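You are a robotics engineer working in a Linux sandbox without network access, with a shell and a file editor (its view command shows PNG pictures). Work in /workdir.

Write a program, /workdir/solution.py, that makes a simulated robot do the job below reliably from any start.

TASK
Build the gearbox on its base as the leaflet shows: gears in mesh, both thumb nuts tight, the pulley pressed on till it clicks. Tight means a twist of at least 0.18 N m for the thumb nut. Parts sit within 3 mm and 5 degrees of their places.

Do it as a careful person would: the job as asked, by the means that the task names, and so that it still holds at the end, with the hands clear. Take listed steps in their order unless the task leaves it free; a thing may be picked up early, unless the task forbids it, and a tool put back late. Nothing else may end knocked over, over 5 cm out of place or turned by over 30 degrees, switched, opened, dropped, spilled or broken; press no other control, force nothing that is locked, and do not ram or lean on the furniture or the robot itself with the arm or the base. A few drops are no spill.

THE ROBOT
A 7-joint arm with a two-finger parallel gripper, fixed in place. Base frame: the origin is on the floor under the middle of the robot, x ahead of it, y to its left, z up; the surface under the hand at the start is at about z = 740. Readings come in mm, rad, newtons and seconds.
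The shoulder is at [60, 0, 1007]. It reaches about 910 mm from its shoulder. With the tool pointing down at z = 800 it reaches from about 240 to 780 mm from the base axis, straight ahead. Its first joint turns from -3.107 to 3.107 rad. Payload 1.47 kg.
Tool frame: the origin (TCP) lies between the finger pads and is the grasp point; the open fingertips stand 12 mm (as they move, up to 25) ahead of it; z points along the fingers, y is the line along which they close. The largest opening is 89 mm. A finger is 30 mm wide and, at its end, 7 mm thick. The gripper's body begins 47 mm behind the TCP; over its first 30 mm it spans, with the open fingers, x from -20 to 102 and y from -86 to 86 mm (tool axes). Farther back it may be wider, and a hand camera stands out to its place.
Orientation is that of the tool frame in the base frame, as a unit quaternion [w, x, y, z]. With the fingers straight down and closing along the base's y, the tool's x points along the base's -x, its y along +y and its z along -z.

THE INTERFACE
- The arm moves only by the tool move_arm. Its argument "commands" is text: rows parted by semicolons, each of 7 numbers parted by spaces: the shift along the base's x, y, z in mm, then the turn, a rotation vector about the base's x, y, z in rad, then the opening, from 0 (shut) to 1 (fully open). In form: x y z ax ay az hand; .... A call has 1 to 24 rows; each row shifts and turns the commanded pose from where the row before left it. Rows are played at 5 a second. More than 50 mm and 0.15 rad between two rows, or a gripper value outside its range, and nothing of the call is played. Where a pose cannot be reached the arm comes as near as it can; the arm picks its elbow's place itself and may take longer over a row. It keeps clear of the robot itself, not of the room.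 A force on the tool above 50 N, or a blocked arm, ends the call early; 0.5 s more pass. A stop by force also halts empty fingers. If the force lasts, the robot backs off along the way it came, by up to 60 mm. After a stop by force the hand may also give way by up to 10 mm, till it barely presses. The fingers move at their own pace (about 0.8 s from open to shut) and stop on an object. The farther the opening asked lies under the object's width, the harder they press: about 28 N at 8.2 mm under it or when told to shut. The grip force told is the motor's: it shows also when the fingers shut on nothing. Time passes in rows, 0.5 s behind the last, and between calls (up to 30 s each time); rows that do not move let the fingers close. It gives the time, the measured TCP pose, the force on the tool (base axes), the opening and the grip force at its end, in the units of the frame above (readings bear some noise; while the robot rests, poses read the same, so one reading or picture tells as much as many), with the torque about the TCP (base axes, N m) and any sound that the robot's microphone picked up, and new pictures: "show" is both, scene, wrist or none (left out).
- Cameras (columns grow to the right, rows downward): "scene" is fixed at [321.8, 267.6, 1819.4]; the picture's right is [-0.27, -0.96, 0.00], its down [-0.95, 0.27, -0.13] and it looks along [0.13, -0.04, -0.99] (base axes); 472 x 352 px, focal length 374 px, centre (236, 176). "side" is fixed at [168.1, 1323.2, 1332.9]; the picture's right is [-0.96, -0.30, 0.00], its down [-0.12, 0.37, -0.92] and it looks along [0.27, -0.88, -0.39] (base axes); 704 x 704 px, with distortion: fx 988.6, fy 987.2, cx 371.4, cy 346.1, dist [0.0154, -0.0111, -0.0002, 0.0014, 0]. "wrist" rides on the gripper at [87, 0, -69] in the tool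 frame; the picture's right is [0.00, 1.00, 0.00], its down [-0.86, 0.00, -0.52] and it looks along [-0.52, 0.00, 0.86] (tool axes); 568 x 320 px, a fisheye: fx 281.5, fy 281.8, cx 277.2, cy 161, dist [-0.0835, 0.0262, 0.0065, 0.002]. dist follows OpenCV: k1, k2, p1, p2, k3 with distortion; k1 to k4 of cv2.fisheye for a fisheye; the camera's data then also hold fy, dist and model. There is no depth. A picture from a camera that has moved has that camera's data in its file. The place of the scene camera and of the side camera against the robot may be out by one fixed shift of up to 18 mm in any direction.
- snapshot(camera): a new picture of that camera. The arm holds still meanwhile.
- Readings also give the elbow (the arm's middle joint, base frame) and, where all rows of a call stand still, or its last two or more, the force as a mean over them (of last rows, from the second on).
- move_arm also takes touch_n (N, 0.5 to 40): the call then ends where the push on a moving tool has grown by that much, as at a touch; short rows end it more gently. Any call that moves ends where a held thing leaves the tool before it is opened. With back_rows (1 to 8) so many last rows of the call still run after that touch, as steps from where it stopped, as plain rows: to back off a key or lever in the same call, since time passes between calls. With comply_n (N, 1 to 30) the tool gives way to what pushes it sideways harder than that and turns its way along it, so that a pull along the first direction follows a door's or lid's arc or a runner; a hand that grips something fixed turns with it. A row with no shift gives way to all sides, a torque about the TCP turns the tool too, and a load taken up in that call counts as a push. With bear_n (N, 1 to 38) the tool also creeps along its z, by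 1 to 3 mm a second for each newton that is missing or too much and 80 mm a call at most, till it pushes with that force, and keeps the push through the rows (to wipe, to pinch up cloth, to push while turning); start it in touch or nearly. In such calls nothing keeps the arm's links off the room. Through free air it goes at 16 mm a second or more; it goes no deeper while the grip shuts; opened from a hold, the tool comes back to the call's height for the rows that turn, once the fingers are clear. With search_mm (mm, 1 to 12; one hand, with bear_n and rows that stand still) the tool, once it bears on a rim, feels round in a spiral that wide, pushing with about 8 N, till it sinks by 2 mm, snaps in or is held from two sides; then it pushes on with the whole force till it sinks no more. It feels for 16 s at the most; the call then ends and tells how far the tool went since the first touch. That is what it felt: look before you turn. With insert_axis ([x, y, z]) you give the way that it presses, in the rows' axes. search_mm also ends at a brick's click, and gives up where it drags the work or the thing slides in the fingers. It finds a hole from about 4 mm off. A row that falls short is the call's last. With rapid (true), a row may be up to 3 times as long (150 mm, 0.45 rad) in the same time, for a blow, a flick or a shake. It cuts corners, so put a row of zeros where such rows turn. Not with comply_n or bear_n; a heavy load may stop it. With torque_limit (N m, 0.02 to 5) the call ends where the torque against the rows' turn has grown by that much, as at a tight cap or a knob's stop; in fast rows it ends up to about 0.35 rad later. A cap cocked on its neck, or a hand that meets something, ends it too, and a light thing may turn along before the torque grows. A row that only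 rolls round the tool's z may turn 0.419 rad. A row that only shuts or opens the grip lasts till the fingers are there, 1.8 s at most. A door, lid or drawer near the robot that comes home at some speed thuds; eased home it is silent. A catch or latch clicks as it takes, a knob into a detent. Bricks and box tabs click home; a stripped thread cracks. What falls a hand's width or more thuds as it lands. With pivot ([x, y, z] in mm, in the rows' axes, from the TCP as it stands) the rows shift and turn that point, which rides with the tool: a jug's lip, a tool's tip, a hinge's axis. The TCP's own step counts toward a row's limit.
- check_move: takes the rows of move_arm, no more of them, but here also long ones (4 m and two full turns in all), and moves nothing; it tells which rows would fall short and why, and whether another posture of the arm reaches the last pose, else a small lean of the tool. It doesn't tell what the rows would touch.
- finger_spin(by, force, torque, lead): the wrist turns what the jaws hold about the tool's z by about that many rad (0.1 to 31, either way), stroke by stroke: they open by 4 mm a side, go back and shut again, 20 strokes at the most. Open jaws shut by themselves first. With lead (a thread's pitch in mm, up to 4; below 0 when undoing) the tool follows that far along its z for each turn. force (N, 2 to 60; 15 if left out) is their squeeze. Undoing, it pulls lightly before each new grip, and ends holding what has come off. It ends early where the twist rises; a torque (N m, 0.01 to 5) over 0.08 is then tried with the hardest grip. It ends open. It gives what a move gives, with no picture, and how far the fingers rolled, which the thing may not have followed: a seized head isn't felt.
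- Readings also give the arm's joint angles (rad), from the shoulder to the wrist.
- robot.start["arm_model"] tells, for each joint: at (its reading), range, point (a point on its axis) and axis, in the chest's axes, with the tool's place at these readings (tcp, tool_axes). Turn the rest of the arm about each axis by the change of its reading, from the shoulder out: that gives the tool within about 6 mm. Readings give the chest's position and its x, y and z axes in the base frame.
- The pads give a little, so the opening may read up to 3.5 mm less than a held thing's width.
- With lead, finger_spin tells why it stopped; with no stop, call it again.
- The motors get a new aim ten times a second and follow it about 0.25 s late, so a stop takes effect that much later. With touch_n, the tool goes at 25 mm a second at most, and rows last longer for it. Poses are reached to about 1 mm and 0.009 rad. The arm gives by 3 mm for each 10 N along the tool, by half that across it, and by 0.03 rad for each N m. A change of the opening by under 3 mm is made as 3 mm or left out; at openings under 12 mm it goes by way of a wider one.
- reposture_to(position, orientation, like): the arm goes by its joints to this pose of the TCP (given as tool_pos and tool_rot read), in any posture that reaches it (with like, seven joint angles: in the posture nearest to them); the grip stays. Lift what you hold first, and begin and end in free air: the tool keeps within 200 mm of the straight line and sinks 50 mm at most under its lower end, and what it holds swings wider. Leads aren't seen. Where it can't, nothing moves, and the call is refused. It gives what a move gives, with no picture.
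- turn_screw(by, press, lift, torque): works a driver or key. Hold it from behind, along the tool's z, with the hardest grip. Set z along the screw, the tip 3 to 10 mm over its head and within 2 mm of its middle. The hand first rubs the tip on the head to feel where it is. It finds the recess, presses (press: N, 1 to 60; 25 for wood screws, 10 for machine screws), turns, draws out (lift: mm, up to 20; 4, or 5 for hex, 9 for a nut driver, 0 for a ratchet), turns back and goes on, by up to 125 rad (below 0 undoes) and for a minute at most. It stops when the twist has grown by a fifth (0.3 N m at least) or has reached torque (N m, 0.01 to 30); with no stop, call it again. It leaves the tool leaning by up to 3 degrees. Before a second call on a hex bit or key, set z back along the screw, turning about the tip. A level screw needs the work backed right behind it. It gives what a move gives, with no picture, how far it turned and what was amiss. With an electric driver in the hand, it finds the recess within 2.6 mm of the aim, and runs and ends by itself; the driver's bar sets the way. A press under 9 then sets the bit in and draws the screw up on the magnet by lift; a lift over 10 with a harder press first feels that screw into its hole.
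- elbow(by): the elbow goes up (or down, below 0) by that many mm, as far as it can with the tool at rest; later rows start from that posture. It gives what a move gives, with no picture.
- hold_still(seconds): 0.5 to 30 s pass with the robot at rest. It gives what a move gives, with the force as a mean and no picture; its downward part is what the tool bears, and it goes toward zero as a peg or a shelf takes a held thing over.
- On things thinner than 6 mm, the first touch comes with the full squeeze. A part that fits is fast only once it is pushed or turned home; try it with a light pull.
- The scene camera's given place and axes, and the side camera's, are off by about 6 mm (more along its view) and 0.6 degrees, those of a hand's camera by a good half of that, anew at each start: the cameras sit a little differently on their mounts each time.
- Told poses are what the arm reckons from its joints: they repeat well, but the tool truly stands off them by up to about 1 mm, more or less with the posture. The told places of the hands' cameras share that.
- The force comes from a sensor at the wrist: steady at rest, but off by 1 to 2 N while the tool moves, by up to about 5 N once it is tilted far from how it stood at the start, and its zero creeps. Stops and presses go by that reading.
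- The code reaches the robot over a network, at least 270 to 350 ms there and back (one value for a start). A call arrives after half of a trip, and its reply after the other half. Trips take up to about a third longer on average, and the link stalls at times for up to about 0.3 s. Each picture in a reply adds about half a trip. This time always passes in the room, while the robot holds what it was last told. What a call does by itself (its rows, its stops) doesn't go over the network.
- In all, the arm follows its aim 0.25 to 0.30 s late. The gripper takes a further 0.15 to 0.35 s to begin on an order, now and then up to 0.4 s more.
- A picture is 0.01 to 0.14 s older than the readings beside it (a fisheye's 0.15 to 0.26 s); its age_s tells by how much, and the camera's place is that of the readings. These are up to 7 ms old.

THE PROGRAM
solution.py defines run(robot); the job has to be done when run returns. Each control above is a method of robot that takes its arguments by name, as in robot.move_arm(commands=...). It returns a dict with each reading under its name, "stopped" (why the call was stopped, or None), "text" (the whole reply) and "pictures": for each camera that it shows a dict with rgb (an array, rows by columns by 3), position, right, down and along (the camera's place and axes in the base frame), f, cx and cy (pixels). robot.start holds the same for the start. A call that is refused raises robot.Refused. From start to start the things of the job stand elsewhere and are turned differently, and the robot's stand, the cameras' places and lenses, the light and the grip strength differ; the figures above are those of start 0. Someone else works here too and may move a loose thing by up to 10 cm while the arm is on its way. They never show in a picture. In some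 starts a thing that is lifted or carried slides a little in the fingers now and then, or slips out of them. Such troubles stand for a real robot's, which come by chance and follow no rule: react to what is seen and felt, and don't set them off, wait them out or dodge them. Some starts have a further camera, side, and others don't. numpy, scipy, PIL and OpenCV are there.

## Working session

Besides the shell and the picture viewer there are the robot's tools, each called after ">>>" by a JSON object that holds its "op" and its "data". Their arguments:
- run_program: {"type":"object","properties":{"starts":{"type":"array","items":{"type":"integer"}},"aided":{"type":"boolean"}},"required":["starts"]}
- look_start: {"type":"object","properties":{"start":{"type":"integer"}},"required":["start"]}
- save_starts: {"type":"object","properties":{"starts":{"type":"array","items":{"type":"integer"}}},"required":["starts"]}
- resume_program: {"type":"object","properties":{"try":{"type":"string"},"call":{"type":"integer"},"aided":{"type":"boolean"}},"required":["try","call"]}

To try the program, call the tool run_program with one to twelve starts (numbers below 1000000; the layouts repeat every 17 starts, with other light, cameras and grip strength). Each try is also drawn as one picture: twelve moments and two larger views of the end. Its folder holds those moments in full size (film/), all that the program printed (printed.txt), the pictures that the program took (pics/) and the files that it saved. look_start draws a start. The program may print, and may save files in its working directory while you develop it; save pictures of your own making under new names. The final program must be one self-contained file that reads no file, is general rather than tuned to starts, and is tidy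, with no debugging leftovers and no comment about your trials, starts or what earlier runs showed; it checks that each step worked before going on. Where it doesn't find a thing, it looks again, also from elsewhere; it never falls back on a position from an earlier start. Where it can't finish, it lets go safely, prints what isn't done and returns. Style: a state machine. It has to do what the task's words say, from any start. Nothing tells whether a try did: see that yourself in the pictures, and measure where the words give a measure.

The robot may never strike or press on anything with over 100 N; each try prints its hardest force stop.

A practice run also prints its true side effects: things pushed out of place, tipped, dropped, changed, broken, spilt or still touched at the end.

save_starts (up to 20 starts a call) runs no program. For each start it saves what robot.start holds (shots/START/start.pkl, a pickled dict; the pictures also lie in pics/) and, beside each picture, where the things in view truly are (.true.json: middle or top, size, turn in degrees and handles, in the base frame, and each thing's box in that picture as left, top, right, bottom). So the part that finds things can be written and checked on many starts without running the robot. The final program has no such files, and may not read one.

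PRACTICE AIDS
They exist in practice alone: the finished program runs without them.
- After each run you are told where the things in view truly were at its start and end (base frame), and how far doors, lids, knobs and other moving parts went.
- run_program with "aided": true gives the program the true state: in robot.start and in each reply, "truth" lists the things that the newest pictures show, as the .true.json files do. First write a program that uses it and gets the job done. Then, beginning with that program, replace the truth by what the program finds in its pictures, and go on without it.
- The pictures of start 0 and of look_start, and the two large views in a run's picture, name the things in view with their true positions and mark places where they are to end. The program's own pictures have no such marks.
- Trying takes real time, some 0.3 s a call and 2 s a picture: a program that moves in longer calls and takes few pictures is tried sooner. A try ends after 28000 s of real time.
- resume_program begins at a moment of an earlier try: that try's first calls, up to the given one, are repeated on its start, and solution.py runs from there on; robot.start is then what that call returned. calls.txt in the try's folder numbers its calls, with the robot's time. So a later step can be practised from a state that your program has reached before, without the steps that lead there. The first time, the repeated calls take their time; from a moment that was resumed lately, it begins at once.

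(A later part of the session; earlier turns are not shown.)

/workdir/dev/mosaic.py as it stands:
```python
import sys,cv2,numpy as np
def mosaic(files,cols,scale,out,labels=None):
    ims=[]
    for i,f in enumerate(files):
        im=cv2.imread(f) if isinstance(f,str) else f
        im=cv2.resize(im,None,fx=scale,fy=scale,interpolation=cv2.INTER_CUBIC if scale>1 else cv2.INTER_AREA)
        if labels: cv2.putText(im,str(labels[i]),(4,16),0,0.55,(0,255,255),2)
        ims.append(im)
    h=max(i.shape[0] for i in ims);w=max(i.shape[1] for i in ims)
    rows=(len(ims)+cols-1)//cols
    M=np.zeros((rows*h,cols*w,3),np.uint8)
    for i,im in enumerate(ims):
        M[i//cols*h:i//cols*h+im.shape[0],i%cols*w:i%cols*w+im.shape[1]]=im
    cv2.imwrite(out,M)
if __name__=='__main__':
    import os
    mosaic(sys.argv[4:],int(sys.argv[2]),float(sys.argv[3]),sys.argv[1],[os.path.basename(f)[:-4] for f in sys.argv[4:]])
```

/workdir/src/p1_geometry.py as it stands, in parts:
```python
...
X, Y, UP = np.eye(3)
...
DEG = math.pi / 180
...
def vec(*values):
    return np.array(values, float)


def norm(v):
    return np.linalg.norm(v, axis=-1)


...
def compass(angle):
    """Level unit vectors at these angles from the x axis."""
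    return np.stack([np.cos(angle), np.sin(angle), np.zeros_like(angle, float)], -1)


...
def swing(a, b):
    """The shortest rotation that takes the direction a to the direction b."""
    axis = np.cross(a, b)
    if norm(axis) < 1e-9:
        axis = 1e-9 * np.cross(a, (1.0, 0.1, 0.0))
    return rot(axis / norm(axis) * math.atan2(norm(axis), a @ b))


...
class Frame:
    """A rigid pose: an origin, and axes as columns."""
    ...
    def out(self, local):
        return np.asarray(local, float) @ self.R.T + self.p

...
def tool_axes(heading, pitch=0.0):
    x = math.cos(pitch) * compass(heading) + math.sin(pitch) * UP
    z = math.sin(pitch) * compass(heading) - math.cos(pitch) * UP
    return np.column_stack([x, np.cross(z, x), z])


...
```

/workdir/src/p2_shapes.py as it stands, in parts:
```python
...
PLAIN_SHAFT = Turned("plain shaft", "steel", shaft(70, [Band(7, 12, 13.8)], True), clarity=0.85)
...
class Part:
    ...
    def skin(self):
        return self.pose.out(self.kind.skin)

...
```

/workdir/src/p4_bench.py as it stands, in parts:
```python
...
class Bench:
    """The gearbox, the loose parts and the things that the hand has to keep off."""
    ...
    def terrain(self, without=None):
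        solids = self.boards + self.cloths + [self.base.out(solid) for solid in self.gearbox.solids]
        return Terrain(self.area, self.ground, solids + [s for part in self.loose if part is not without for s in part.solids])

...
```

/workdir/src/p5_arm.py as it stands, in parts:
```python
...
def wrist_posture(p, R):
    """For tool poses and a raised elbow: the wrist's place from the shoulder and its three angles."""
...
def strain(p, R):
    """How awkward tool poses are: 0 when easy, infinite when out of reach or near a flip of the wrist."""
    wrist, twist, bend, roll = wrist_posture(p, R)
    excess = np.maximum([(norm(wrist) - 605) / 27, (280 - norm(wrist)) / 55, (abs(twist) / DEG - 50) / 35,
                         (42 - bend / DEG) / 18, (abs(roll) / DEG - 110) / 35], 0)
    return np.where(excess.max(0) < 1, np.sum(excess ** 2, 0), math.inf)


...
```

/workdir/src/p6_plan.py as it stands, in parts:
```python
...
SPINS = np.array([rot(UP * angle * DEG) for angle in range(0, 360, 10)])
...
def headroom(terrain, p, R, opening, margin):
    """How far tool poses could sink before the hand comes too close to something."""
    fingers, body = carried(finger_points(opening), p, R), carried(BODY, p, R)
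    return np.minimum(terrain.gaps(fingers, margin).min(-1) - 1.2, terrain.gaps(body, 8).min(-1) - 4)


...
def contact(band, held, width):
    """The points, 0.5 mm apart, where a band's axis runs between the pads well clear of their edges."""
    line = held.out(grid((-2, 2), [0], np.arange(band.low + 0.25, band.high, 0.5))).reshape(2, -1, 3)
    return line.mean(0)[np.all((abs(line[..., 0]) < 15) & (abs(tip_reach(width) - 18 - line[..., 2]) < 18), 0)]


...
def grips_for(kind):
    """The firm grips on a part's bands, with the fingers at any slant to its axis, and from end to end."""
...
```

```bash
cd /workdir; cat > dev/lie2.py <<'E'
from load import *
kind=PLAIN_SHAFT;T=93.1;d=270
B=Bench(Frame(vec(635,-30,762)));t=B.terrain();spot=vec(515,-30,740)
R=swing(UP,-math.sin(T*DEG)*compass(d*DEG)+math.cos(T*DEG)*UP)
pose=Frame(spot-(R@kind.middle)*(1,1,0)-UP*(kind.skin@R[2]).min(),R);print(pose.p,pose.out(UP*70))
best={}
for g in grips_for(kind):
    sl=round(math.atan2(g.held.R[0,2],-g.held.R[2,2])/DEG)
    Rr=pose.R@SPINS@g.held.R.T;p=pose.p-Rr@g.held.p
    h=headroom(t,p,Rr,18,5);i=h.argmax()
    if h[i]>best.get(sl,(-99,))[0]: best[sl]=(round(h[i],2),round(math.acos(-Rr[i,2,2])/DEG),strain(p[i],Rr[i]),len(contact(kind.bands[3],g.held,8)))
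for k in sorted(best): print(k,best[k])
E
cd dev; python3 lie2.py
```

```text
[515.   -64.95 747.74] [515.     4.95 743.95]
-165 (np.float64(-36.59), 80, array(0.), 0)
-150 (np.float64(-24.14), 68, array(0.34), 0)
-135 (np.float64(0.25), 42, array(0.), 7)
-120 (np.float64(-0.27), 27, array(0.), 12)
-105 (np.float64(1.12), 12, array(0.14), 14)
-90 (np.float64(2.8), 3, array(0.39), 0)
-75 (np.float64(-0.25), 18, array(0.16), 14)
-60 (np.float64(-0.94), 33, array(0.55), 12)
-45 (np.float64(0.38), 48, array(inf), 7)
-30 (np.float64(0.01), 63, array(inf), 10)
-20 (np.float64(-8.73), 73, array(inf), 14)
-10 (np.float64(-30.31), 83, array(inf), 25)
0 (np.float64(-77.69), 93, array(inf), 72)
10 (np.float64(-58.19), 88, array(0.31), 25)
20 (np.float64(-45.13), 83, array(0.), 14)
30 (np.float64(-34.82), 78, array(inf), 10)
45 (np.float64(-8.73), 48, array(0.02), 7)
60 (np.float64(-0.94), 33, array(0.), 12)
75 (np.float64(-0.25), 18, array(0.09), 14)
90 (np.float64(2.8), 3, array(0.39), 0)
105 (np.float64(1.12), 12, array(0.16), 14)
120 (np.float64(-0.27), 27, array(0.44), 12)
135 (np.float64(0.25), 42, array(0.94), 7)
150 (np.float64(1.16), 57, array(inf), 0)
165 (np.float64(-5.28), 72, array(inf), 0)
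180 (np.float64(-5.03), 60, array(inf), 109)
```

```bash
cd /workdir; cat > dev/lie3.py <<'E'
from load import *
for spot in [(365,-30),(415,70),(515,-30),(465,170)]:
    for pitch in (50,58,-42):
        o=''
        for h in range(0,360,30):
            R=tool_axes(h*DEG,pitch*DEG);p=vec(*spot,765)
            s=strain(p,R);w,tw,b,r=wrist_posture(p,R)
            o+=f' {h}:'+(f'{s:.1f}' if s<9 else f'({tw/DEG:.0f},{b/DEG:.0f},{r/DEG:.0f},{norm(w):.0f})')
        print(spot,pitch,o)
E
cd dev; python3 lie3.py
```

```text
(365, -30) 50  0:(169,39,-177,169) 30:(114,44,-166,195) 60:(74,53,-161,257) 90:(47,63,-160,330) 120:(28,73,-164,395) 150:(12,80,-172,436) 180:(-3,82,178,447) 210:(-18,78,169,424) 240:(-34,69,162,372) 270:(-56,59,160,303) 300:(-88,49,163,231) 330:(-133,42,170,180)
(365, -30) 58  0:(168,56,-180,147) 30:(112,56,-174,194) 60:(74,61,-167,270) 90:(47,70,-164,351) 120:(28,81,-166,421) 150:(12,89,-172,466) 180:(-3,91,178,477) 210:(-18,86,169,453) 240:(-35,77,164,397) 270:(-56,66,164,321) 300:(-86,58,169,240) 330:(-130,56,177,171)
(365, -30) -42  0:0.0 30:0.0 60:0.0 90:0.0 120:(-87,40,-25,226) 150:(-134,29,-18,197) 180:(169,25,5,198) 210:(114,33,22,203) 240:0.8 270:0.0 300:0.0 330:0.0
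(415, 70) 50  0:(-159,37,174,225) 30:(146,38,-170,228) 60:(98,46,-160,266) 90:(63,57,-156,334) 120:(39,70,-158,409) 150:(21,82,-165,469) 180:(6,88,-175,500) 210:(-10,87,172,496) 240:(-25,79,162,456) 270:(-44,67,157,390) 300:(-70,54,156,315) 330:(-109,44,162,252)
(415, 70) 58  0:(-159,52,177,203) 30:(145,52,-175,211) 60:(98,56,-167,268) 90:(63,65,-160,348) 120:(40,78,-160,431) 150:(22,90,-165,496) 180:(6,98,-175,530) 210:(-10,97,172,525) 240:(-26,88,163,482) 270:(-45,74,159,411) 300:(-71,62,162,327) 330:(-108,54,169,251)
(415, 70) -42  0:0.0 30:0.0 60:0.0 90:0.0 120:0.3 150:(-106,33,-27,258) 180:(-158,24,-10,252) 210:(144,26,16,251) 240:(95,37,28,267) 270:0.1 300:0.0 330:0.0
(515, -30) 50  0:(173,30,-177,317) 30:(120,37,-157,326) 60:(78,51,-149,375) 90:(50,67,-148,453) 120:(30,85,-154,529) 150:(14,99,-166,581) 180:(-2,104,178,597) 210:(-18,96,162,571) 240:(-35,80,152,511) 270:(-56,63,148,432) 300:(-87,47,150,359) 330:(-132,35,161,321)
(515, -30) 58  0:(173,44,-178,291) 30:(122,48,-164,316) 60:(81,59,-155,381) 90:(52,75,-151,469) 120:(32,93,-155,552) 150:(16,110,-165,609) 180:(-2,117,178,627) 210:(-20,107,162,598) 240:(-37,89,153,533) 270:(-58,70,151,446) 300:(-90,56,157,362) 330:(-135,47,168,306)
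(515, -30) -42  0:0.0 30:0.0 60:0.0 90:0.0 120:0.9 150:(-126,24,-29,337) 180:(171,17,6,347) 210:(113,27,32,337) 240:0.5 270:0.0 300:0.0 330:0.0
(465, 170) 50  0:(-138,35,164,303) 30:(166,32,-174,300) 60:(115,39,-157,315) 90:(75,52,-150,369) 120:(47,68,-150,447) 150:(28,85,-156,521) 180:(12,97,-168,568) 210:(-4,100,176,579) 240:(-20,92,162,549) 270:(-37,77,153,487) 300:(-59,61,149,409) 330:(-92,46,153,338)
(465, 170) 58  0:(-140,47,170,287) 30:(167,46,-177,275) 60:(117,50,-164,308) 90:(77,61,-156,377) 120:(49,76,-153,465) 150:(30,94,-157,545) 180:(13,108,-168,597) 210:(-4,112,176,609) 240:(-21,102,162,576) 270:(-39,85,154,509) 300:(-61,68,153,422) 330:(-95,55,159,340)
(465, 170) -42  0:0.0 30:0.0 60:0.0 90:0.0 120:0.0 150:(-87,37,-36,339) 180:(-133,23,-25,323) 210:(164,18,10,329) 240:(109,30,32,324) 270:0.3 300:0.0 330:0.0
```

```bash
cd /workdir && ls && ls dev && wc -l src/* 2>/dev/null || ls dev/src
```

```text
bak
dev
pics
runs
shots
solution.py
src
start0
view
base.py
build.sh
cache
cal.pkl
cal0.py
cal1.py
cam0.py
chart0.py
det0.py
det1.py
drops.py
e.py
e1.py
ed.py
exp1.py
exp2.py
exp3.py
exp4.py
exp5.py
exp6.py
explib.py
lie0.py
lie1.py
lie2.py
lie3.py
load.py
meas.py
mosaic.py
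mount16.pkl
names.py
odd.py
plan0.py
show.py
spy.py
st.pkl
start0.pkl
t1.py
t2.py
t3.py
t4.py
t5.py
t6.py
tr.py
trace.py
  323 src/p1_geometry.py
  216 src/p2_shapes.py
  403 src/p3_vision.py
  128 src/p4_bench.py
  137 src/p5_arm.py
  204 src/p6_plan.py
  561 src/p7_build.py
 1972 total
```

```bash
cd /workdir && cat src/p5_arm.py src/p6_plan.py
```

```text
# ---------------------------------------------------------------- moving the arm

SHOULDER = vec(60, 0, 1007)
UPPER_ARM, FOREARM, FOREARM_KINK = 297.7, 351.2, 12.75 * DEG
WRIST_OFFSET, TOOL_LENGTH = 76.0, 247.0


class Dropped(Exception):
    """The part has left the fingers."""


class Bumped(Exception):
    """The arm was stopped where the way should have been free."""


def azimuth(point):
    return bearing_of(point - SHOULDER)


def heading_of(pose):
    """The tool's heading, counted so that the last joint stays away from its ends."""
    outward = azimuth(pose.p)
    return outward + wrap(bearing_of(swing(pose.axis, -UP) @ pose.R[:, 0]) - outward)


def wrist_posture(p, R):
    """For tool poses and a raised elbow: the wrist's place from the shoulder and its three angles."""
    x, y, z = np.moveaxis(R, -1, 0)
    flange = p - TOOL_LENGTH * z - SHOULDER
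    forearm = unit(flange * (1, 1, 0))
    for _ in range(6):
        offset = unit(forearm - z * dot(forearm, z)[..., None])
        wrist = flange - WRIST_OFFSET * offset
        span, outward = norm(wrist)[..., None], unit(wrist * (1, 1, 0))
        fold = np.arccos(np.clip((FOREARM ** 2 + span ** 2 - UPPER_ARM ** 2) / (2 * FOREARM * span), -1, 1))
        slope = np.arcsin(wrist[..., 2:] / span) - fold - FOREARM_KINK
        forearm = np.cos(slope) * outward + np.sin(slope) * UP
    side = np.cross(UP, outward)
    return (wrist, np.arctan2(dot(z, side), dot(z, np.cross(side, forearm))), np.arccos(np.clip(dot(forearm, z), -1, 1)),
            np.arctan2(-dot(offset, y), dot(offset, x)))


def strain(p, R):
    """How awkward tool poses are: 0 when easy, infinite when out of reach or near a flip of the wrist."""
    wrist, twist, bend, roll = wrist_posture(p, R)
    excess = np.maximum([(norm(wrist) - 605) / 27, (280 - norm(wrist)) / 55, (abs(twist) / DEG - 50) / 35,
                         (42 - bend / DEG) / 18, (abs(roll) / DEG - 110) / 35], 0)
    return np.where(excess.max(0) < 1, np.sum(excess ** 2, 0), math.inf)


class Arm:
    """Turns goal poses into rows, and keeps track of the pose that the motors were last told."""

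    def __init__(self, robot):
        self.robot, self.mount = robot, NOMINAL_MOUNT
        self.load_width, self.sounds = None, []
        self.adopt(robot.start)

    def note(self, reply):
        self.reply = reply
        self.pose = Frame(vec(*reply["tool_pos"]), Rotation.from_quat(np.roll(reply["tool_rot"], -1)).as_matrix())
        self.opening = float(reply["opening"])
        self.force, self.twist = vec(*reply["contact_force"]), reply["torque"][2]
        self.sounds += [reply["heard"]] if reply.get("heard") else []

    def adopt(self, reply):
        """Takes over from wherever one of the robot's own motions has left the arm."""
        self.note(reply)
        self.aim, self.grip, self.heading = self.pose, self.opening, azimuth(self.pose.p) - reply["joint angles"][6]
        self.resync()

    def view(self):
        reply = self.reply if self.reply.get("pictures") else self.robot.snapshot(camera="wrist")
        picture = reply["pictures"]["wrist"]
        axes = Rotation.from_matrix(np.column_stack([picture[k] for k in ("right", "down", "along")])).as_matrix()
        return View(picture, Frame(self.pose.p, axes @ NOMINAL_MOUNT.R.T), self.opening, self.mount)

    def path(self, goals, step=40.0):
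        """Poses, with their headings, at most one row apart from the aim through the goals."""
        poses = [(self.aim, self.heading)]
        for goal in goals:
            start, heading = poses[-1]
            a = np.r_[start.p, rotvec(swing(-UP, start.axis)), heading]
            b = np.r_[goal.p, rotvec(swing(-UP, goal.axis)), heading_of(goal)]
            count = max(1, math.ceil(norm((b - a)[:3]) / step), math.ceil((norm((b - a)[3:6]) + abs(b - a)[6]) / 0.14))
            for x in np.linspace(a, b, count + 1)[1:]:
                poses.append((Frame(x[:3], rot(x[3:6]) @ tool_axes(x[6])), x[6]))
        return poses

    def rows(self, poses):
        grip = float(np.clip(self.grip / FULL_OPENING, 0, 1))
        return "; ".join(" ".join(f"{v:.5f}" for v in (*(b.p - a.p), *rotvec(b.R @ a.R.T), grip))
                         for (a, _), (b, _) in zip(poses, poses[1:]))

    def move(self, *goals, grip=None, step=40.0, rest=0, look=False, **options):
        """Goes through the goals; with a force option, tells whether it got to the end without a stop."""
        self.grip = self.grip if grip is None else grip
        poses = self.path(goals, step)
        poses += poses[-1:] * max(rest, 2 * look, not goals)
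        for first in range(0, len(poses) - 1, 24):
            leg = poses[first:first + 25]
            show = "wrist" if look and first + 25 >= len(poses) else "none"
            self.note(self.robot.move_arm(commands=self.rows(leg), show=show, **options))
            self.aim, self.heading = leg[-1]
            shortfall = norm(self.pose.p - self.aim.p)
            stopped = self.reply["stopped"] or shortfall > 20
            if stopped or norm(self.force) < 4:
                self.resync(1.0 if stopped or shortfall > 2 else 0.3)
            if self.load_width and self.opening < self.load_width - 3:
                raise Dropped
            if "left the tool" in str(stopped) and not self.load_width and len(goals) <= 1:
                return self.move(*goals, step=step, rest=rest, look=look, **options)
            if stopped and not options:
                raise Bumped
            if stopped:
                return False
        return True

    def resync(self, gain=1.0):
        self.aim = self.aim.moved(gain * (self.pose.p - self.aim.p), gain * rotvec(self.pose.R @ self.aim.R.T))
        self.heading += wrap(heading_of(self.aim) - self.heading)

    def is_twisted(self, leeway=0.0):
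        joints = self.reply["joint angles"]
        return abs(joints[2]) > 0.7 + leeway or abs(joints[4]) > 1.6 + leeway or joints[5] < 0

    def straighten(self):
        """Brings the elbow up and the wrist to its plain posture; the tool has to be high in free air."""
        with contextlib.suppress(self.robot.Refused):
            self.adopt(self.robot.elbow(by=300))
            if self.is_twisted():
                wrist, *angles = wrist_posture(self.pose.p, self.pose.R)
                like = [azimuth(wrist + SHOULDER), 0.0, 0.0, 1.5, *map(float, angles)]
                self.adopt(self.robot.reposture_to(position=list(self.reply["tool_pos"]), orientation=list(self.reply["tool_rot"]), like=like))
                self.adopt(self.robot.elbow(by=300))


# ---------------------------------------------------------------- planning grips and ways

VIEW_HEIGHT = 235.0
SPINS = np.array([rot(UP * angle * DEG) for angle in range(0, 360, 10)])
PICK_ROOMS = ((5.0, 5, 0.0), (3.0, 3, 0.8), (2.0, 1, 3.0))  # play inside the fingers, margin around them, cost
PLACE_ROOMS = ((4.0, 4, 0.0), (2.5, 2, 0.8))


def box_skin(box, spacing):
    points = grid(*(np.linspace(low, high, 1 + math.ceil((high - low) / s)) for low, high, s in zip(*box, spacing)))
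    return points[np.any((points == box[0]) | (points == box[1]), 1)]


BODY = np.vstack([box_skin(box, (13, 13, 25)) for box in (
    ((-25, -52, -83), (25, 52, -47)), ((-37, -52, -152), (37, 52, -83)), ((-55, -18, -119), (-37, 18, -83)),
    ((75, -13, -100), (108, 13, -68)), ((37, -6, -122), (75, 6, -92)))]
    + [circle(radius, z, spacing=14)[0] for radius, z in ((53, -175), (60, -200), (75, -230), (75, -260), (75, -290))])


@lru_cache(maxsize=64)
def finger_points(opening):
    boxes = finger_boxes(opening)
    points = np.vstack([box_skin(box, (5.4, 7, 10)) for box in boxes[:2]] + [box_skin(box, (10, 9, 16)) for box in boxes[2:]])
    return np.vstack([points, points * (1, -1, 1)])


def carried(points, p, R):
    return p[..., None, :] + points @ np.swapaxes(R, -1, -2)


def headroom(terrain, p, R, opening, margin):
    """How far tool poses could sink before the hand comes too close to something."""
    fingers, body = carried(finger_points(opening), p, R), carried(BODY, p, R)
    return np.minimum(terrain.gaps(fingers, margin).min(-1) - 1.2, terrain.gaps(body, 8).min(-1) - 4)


@dataclass(eq=False)
class Grip:
    """A way to hold a part: its pose in the tool frame and its width between the pads."""
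    held: Frame
    width: float
    cost: float = 0.0


@dataclass(eq=False)
class Goal:
    """A pose that a part has or is to have; it may be let go up to `drop` above it."""
    pose: Frame
    easy_tilt: float
    rooms: tuple = PLACE_ROOMS
    cost: float = 0.0
    drop: float = 0.0
    final: bool = False
    snags: tuple = ()  # tool poses that have failed

    def tilt_cost(self, tilt):
        return tilt / self.easy_tilt * (0.4 + 0.8 * tilt / self.easy_tilt)


@dataclass(eq=False)
class Reach:
    """A tool pose that has a gripped part at a goal, and the opening that there is room for."""
    goal: Goal
    tool: Frame
    opening: float
    drop: float
    cost: float


def contact(band, held, width):
    """The points, 0.5 mm apart, where a band's axis runs between the pads well clear of their edges."""
    line = held.out(grid((-2, 2), [0], np.arange(band.low + 0.25, band.high, 0.5))).reshape(2, -1, 3)
    return line.mean(0)[np.all((abs(line[..., 0]) < 15) & (abs(tip_reach(width) - 18 - line[..., 2]) < 18), 0)]


@lru_cache(maxsize=None)
def grips_for(kind):
    """The firm grips on a part's bands, with the fingers at any slant to its axis, and from end to end."""
    grips = {}
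    slants = [sign * s * DEG for s in (0, 10, 20, 30, 45, 60, 75, 90, 105, 120, 135, 150, 165, 180) for sign in (1, -1)]
    for band in (b for b in kind.bands if b.high - b.low >= 6):
        width, length = 2 * band.radius, band.high - band.low
        wider = kind.skin[(norm(kind.skin[:, :2]) > band.radius + 0.3) & (kind is not PLATE)]
        anchors = np.linspace(band.low + 3, band.high - 3, math.ceil(length / 7))
        for slant, anchor, x, depth in itertools.product(slants, anchors, (0, -6, 6, -11, 11), (1.5, 3, 4.5, 6, 9)):
            R = rot(Y * (math.pi + slant))
            held = Frame(vec(x, 0, tip_reach(width) - depth) - anchor * R[:, 2], R)
            line, others = contact(band, held, width), held.out(wider)
            fouled = np.any((abs(others[:, 1]) > band.radius) & (abs(others[:, 0]) < 17.5) & (others[:, 2] < tip_reach(width) + 1.2))
            if len(line) >= 7 and not fouled and held.out(kind.skin)[:, 2].min() > -30:
                cost = 16 / min(len(line), 44) + 0.7 * (line[:, 0].mean() / 10) ** 2 + 0.3 / (tip_reach(width) - line[:, 2].min())
                grips[(round(slant / DEG) % 360, *np.round(held.p))] = Grip(held, width, cost)
    if kind is PLATE:
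        return [Grip(grip.held @ Frame(ORIGIN, across), grip.width, grip.cost) for grip in grips.values() for across in SPINS[9::18]]
    endwise = (Frame(vec(x, kind.height / 2, tip_reach(kind.height) - 2.5), rot(X * math.pi / 2)) for x in (0, -11, 11))
    return list(grips.values()) + [Grip(held, kind.height, 4.0) for held in endwise]


def best_reach(kind, grip, goal, terrain, limit=math.inf):
    """The cheapest turn about the part's axis that has the hand clear of everything; None if over the limit."""
    R = goal.pose.R @ (SPINS[:1] if kind is PLATE else SPINS) @ grip.held.R.T
    p = goal.pose.p - R @ grip.held.p
    tilt, roll = np.arccos(np.clip(-R[:, 2, 2], -1, 1)), np.arcsin(np.clip(R[:, 2, 1], -1, 1))
    cost = goal.cost + np.where(tilt < 70 * DEG, goal.tilt_cost(tilt) + (roll / 0.45) ** 2, math.inf) + 0.02 * (1 - R[:, 1, 0])
    if goal.final:
        cost += 0.6 * (R[:, :, 1] @ goal.pose.R[:, 1]) ** 2
    for snag in goal.snags:
        cost += 2.5 * np.exp(-(norm(p - snag.p) / 30) ** 2 - (norm(np.cross(R[:, :, 1], snag.R[:, 1])) / 0.35) ** 2
                             - (norm(R[:, :, 2] - snag.axis) / 0.7) ** 2)
    if cost.min() < limit:
        cost += strain(p, R)
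        if goal.rooms is PICK_ROOMS:
            cost += 4 * (terrain.gaps(carried(finger_points(round(grip.width)), p, R), 2).min(-1) < -1)
    best = None
    for play, margin, squeeze in goal.rooms:
        turns = np.flatnonzero(cost + squeeze < limit)
        if len(turns):
            opening = min(grip.width + 2 * play, FULL_OPENING)
            spare = headroom(terrain, p[turns] + R[turns, :, 2] * max(0, tip_reach(grip.width) - tip_reach(opening)), R[turns], opening, margin)
            drop = np.maximum(-spare, 0)
            tightness = 0.2 * np.sqrt(np.maximum(1.5 - spare, 0)) + 0.25 * np.clip(1 - spare / 14, 0, 1)
            total = np.where(drop <= goal.drop, cost[turns] + squeeze + tightness, math.inf)
            i = total.argmin()
            if total[i] < limit:
                best, limit = Reach(goal, Frame(p[turns[i]], R[turns[i]]), opening, drop[i], total[i]), total[i]
    return best


def best_place(kind, grip, goals, terrain, limit=math.inf):
    best = None
    for goal in goals:
        if least_cost(grip, goal) < limit:
            best = best_reach(kind, grip, goal, terrain, limit) or best
            limit = best.cost if best else limit
    return best


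def least_cost(grip, goal):
    return goal.cost + goal.tilt_cost(abs(goal.pose.tilt + grip.held.tilt - math.pi))


@dataclass(eq=False)
class Plan:
    part: Part
    grip: Grip
    pick: Reach
    place: Reach
    cost: float


def plan_transfer(part, goals, terrain, snags):
    """The cheapest way to pick the part up and bring it to one of the goals, or None."""
    start = Goal(part.pose, 35 * DEG, PICK_ROOMS, snags=snags)
    best, limit = None, 30.0
    ranked = [(grip.cost + least_cost(grip, start), min(least_cost(grip, goal) for goal in goals), grip) for grip in grips_for(part.kind)]
    for before, after, grip in sorted(ranked, key=lambda entry: entry[0] + entry[1]):
        if before + after > limit - 0.05:
            break
        pick = best_reach(part.kind, grip, start, terrain, limit - grip.cost - after)
        place = pick and best_place(part.kind, grip, goals, terrain, limit - grip.cost - pick.cost)
        if place:
            limit = grip.cost + pick.cost + place.cost
            best = Plan(part, grip, pick, place, limit)
    return best


def resting_goals(part, spots):
    """Poses in which to leave a part at these spots for a better grip: upright or nearly, else lying, else upside down."""
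    kind = part.kind
    toppling = math.atan2(kind.bands[0].radius, kind.middle[2])
    tilts = [(0.0, 5.0)] * (toppling > 0.2) + [(min(0.55 * toppling, 0.5), 5.5)] * (toppling > 0.5) + [(math.pi / 2, 11.0), (math.pi, 24.0)]
    goals = []
    for spot, (tilt, cost) in itertools.product(spots, tilts[:1] if kind is PLATE else tilts):
        for direction in np.arange(8 if tilt % math.pi else 1) * math.pi / 4:
            R = rot(tilt * compass(direction))
            pose = Frame(spot - (R @ kind.middle) * (1, 1, 0) - UP * (kind.skin @ R[2]).min(), R)
            goals += [Goal(way, 45 * DEG, cost=cost) for way in both_ways(kind, pose)]
    return goals


def both_ways(kind, pose):
    return [pose, upended(kind, pose)] if kind.either_way and kind is not PLATE and pose.tilt < 1.5 else [pose]


def viewpoint(terrain, spot, heading):
    """A tool pose close to this heading with the camera over the spot, or as near to it as there is room."""
    options = grid(np.arange(0, 301, 30), np.arange(-180, 180, 15) * DEG, vec(20, 35) * DEG)
    R = np.array([tool_axes(heading + turn, pitch) for _, turn, pitch in options])
    p = vec(*spot[:2], TABLE_Z + VIEW_HEIGHT) + np.outer(options[:, 0], unit(vec(480 - spot[0], -spot[1], 0))) - R @ NOMINAL_MOUNT.p
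    cost = abs(options) @ (1 / 25, 1, 2) + strain(p, R) + 100 * (headroom(terrain, p, R, FULL_OPENING, 8) < 8)
    return Frame(p[cost.argmin()], R[cost.argmin()])


def way_over(terrain, arm, goal, cloud, floor):
    """Poses that take these points of the tool frame straight up, over everything and down to the goal."""
    level = [pose for pose, _ in arm.path([Frame(vec(*goal.p[:2], arm.aim.p[2]), goal.R)], 30)]
    points = np.array([pose.out(cloud) for pose in level])
    rise = np.maximum(15 - terrain.gaps(points, 20), floor - points[..., 2]).max(1)
    rise = np.maximum.reduce([rise, np.r_[0, rise[:-1]], np.r_[rise[1:], goal.p[2] - arm.aim.p[2]]])
    rise = np.minimum(np.maximum.accumulate(rise), np.maximum.accumulate(rise[::-1])[::-1])
    way = [pose.moved(UP * up) for pose, up in zip(level, rise)]
    return way[:1] * int(rise[0] > 5) + way + way[-1:] * int(way[-1].p[2] > goal.p[2] + 5) + [goal]
```

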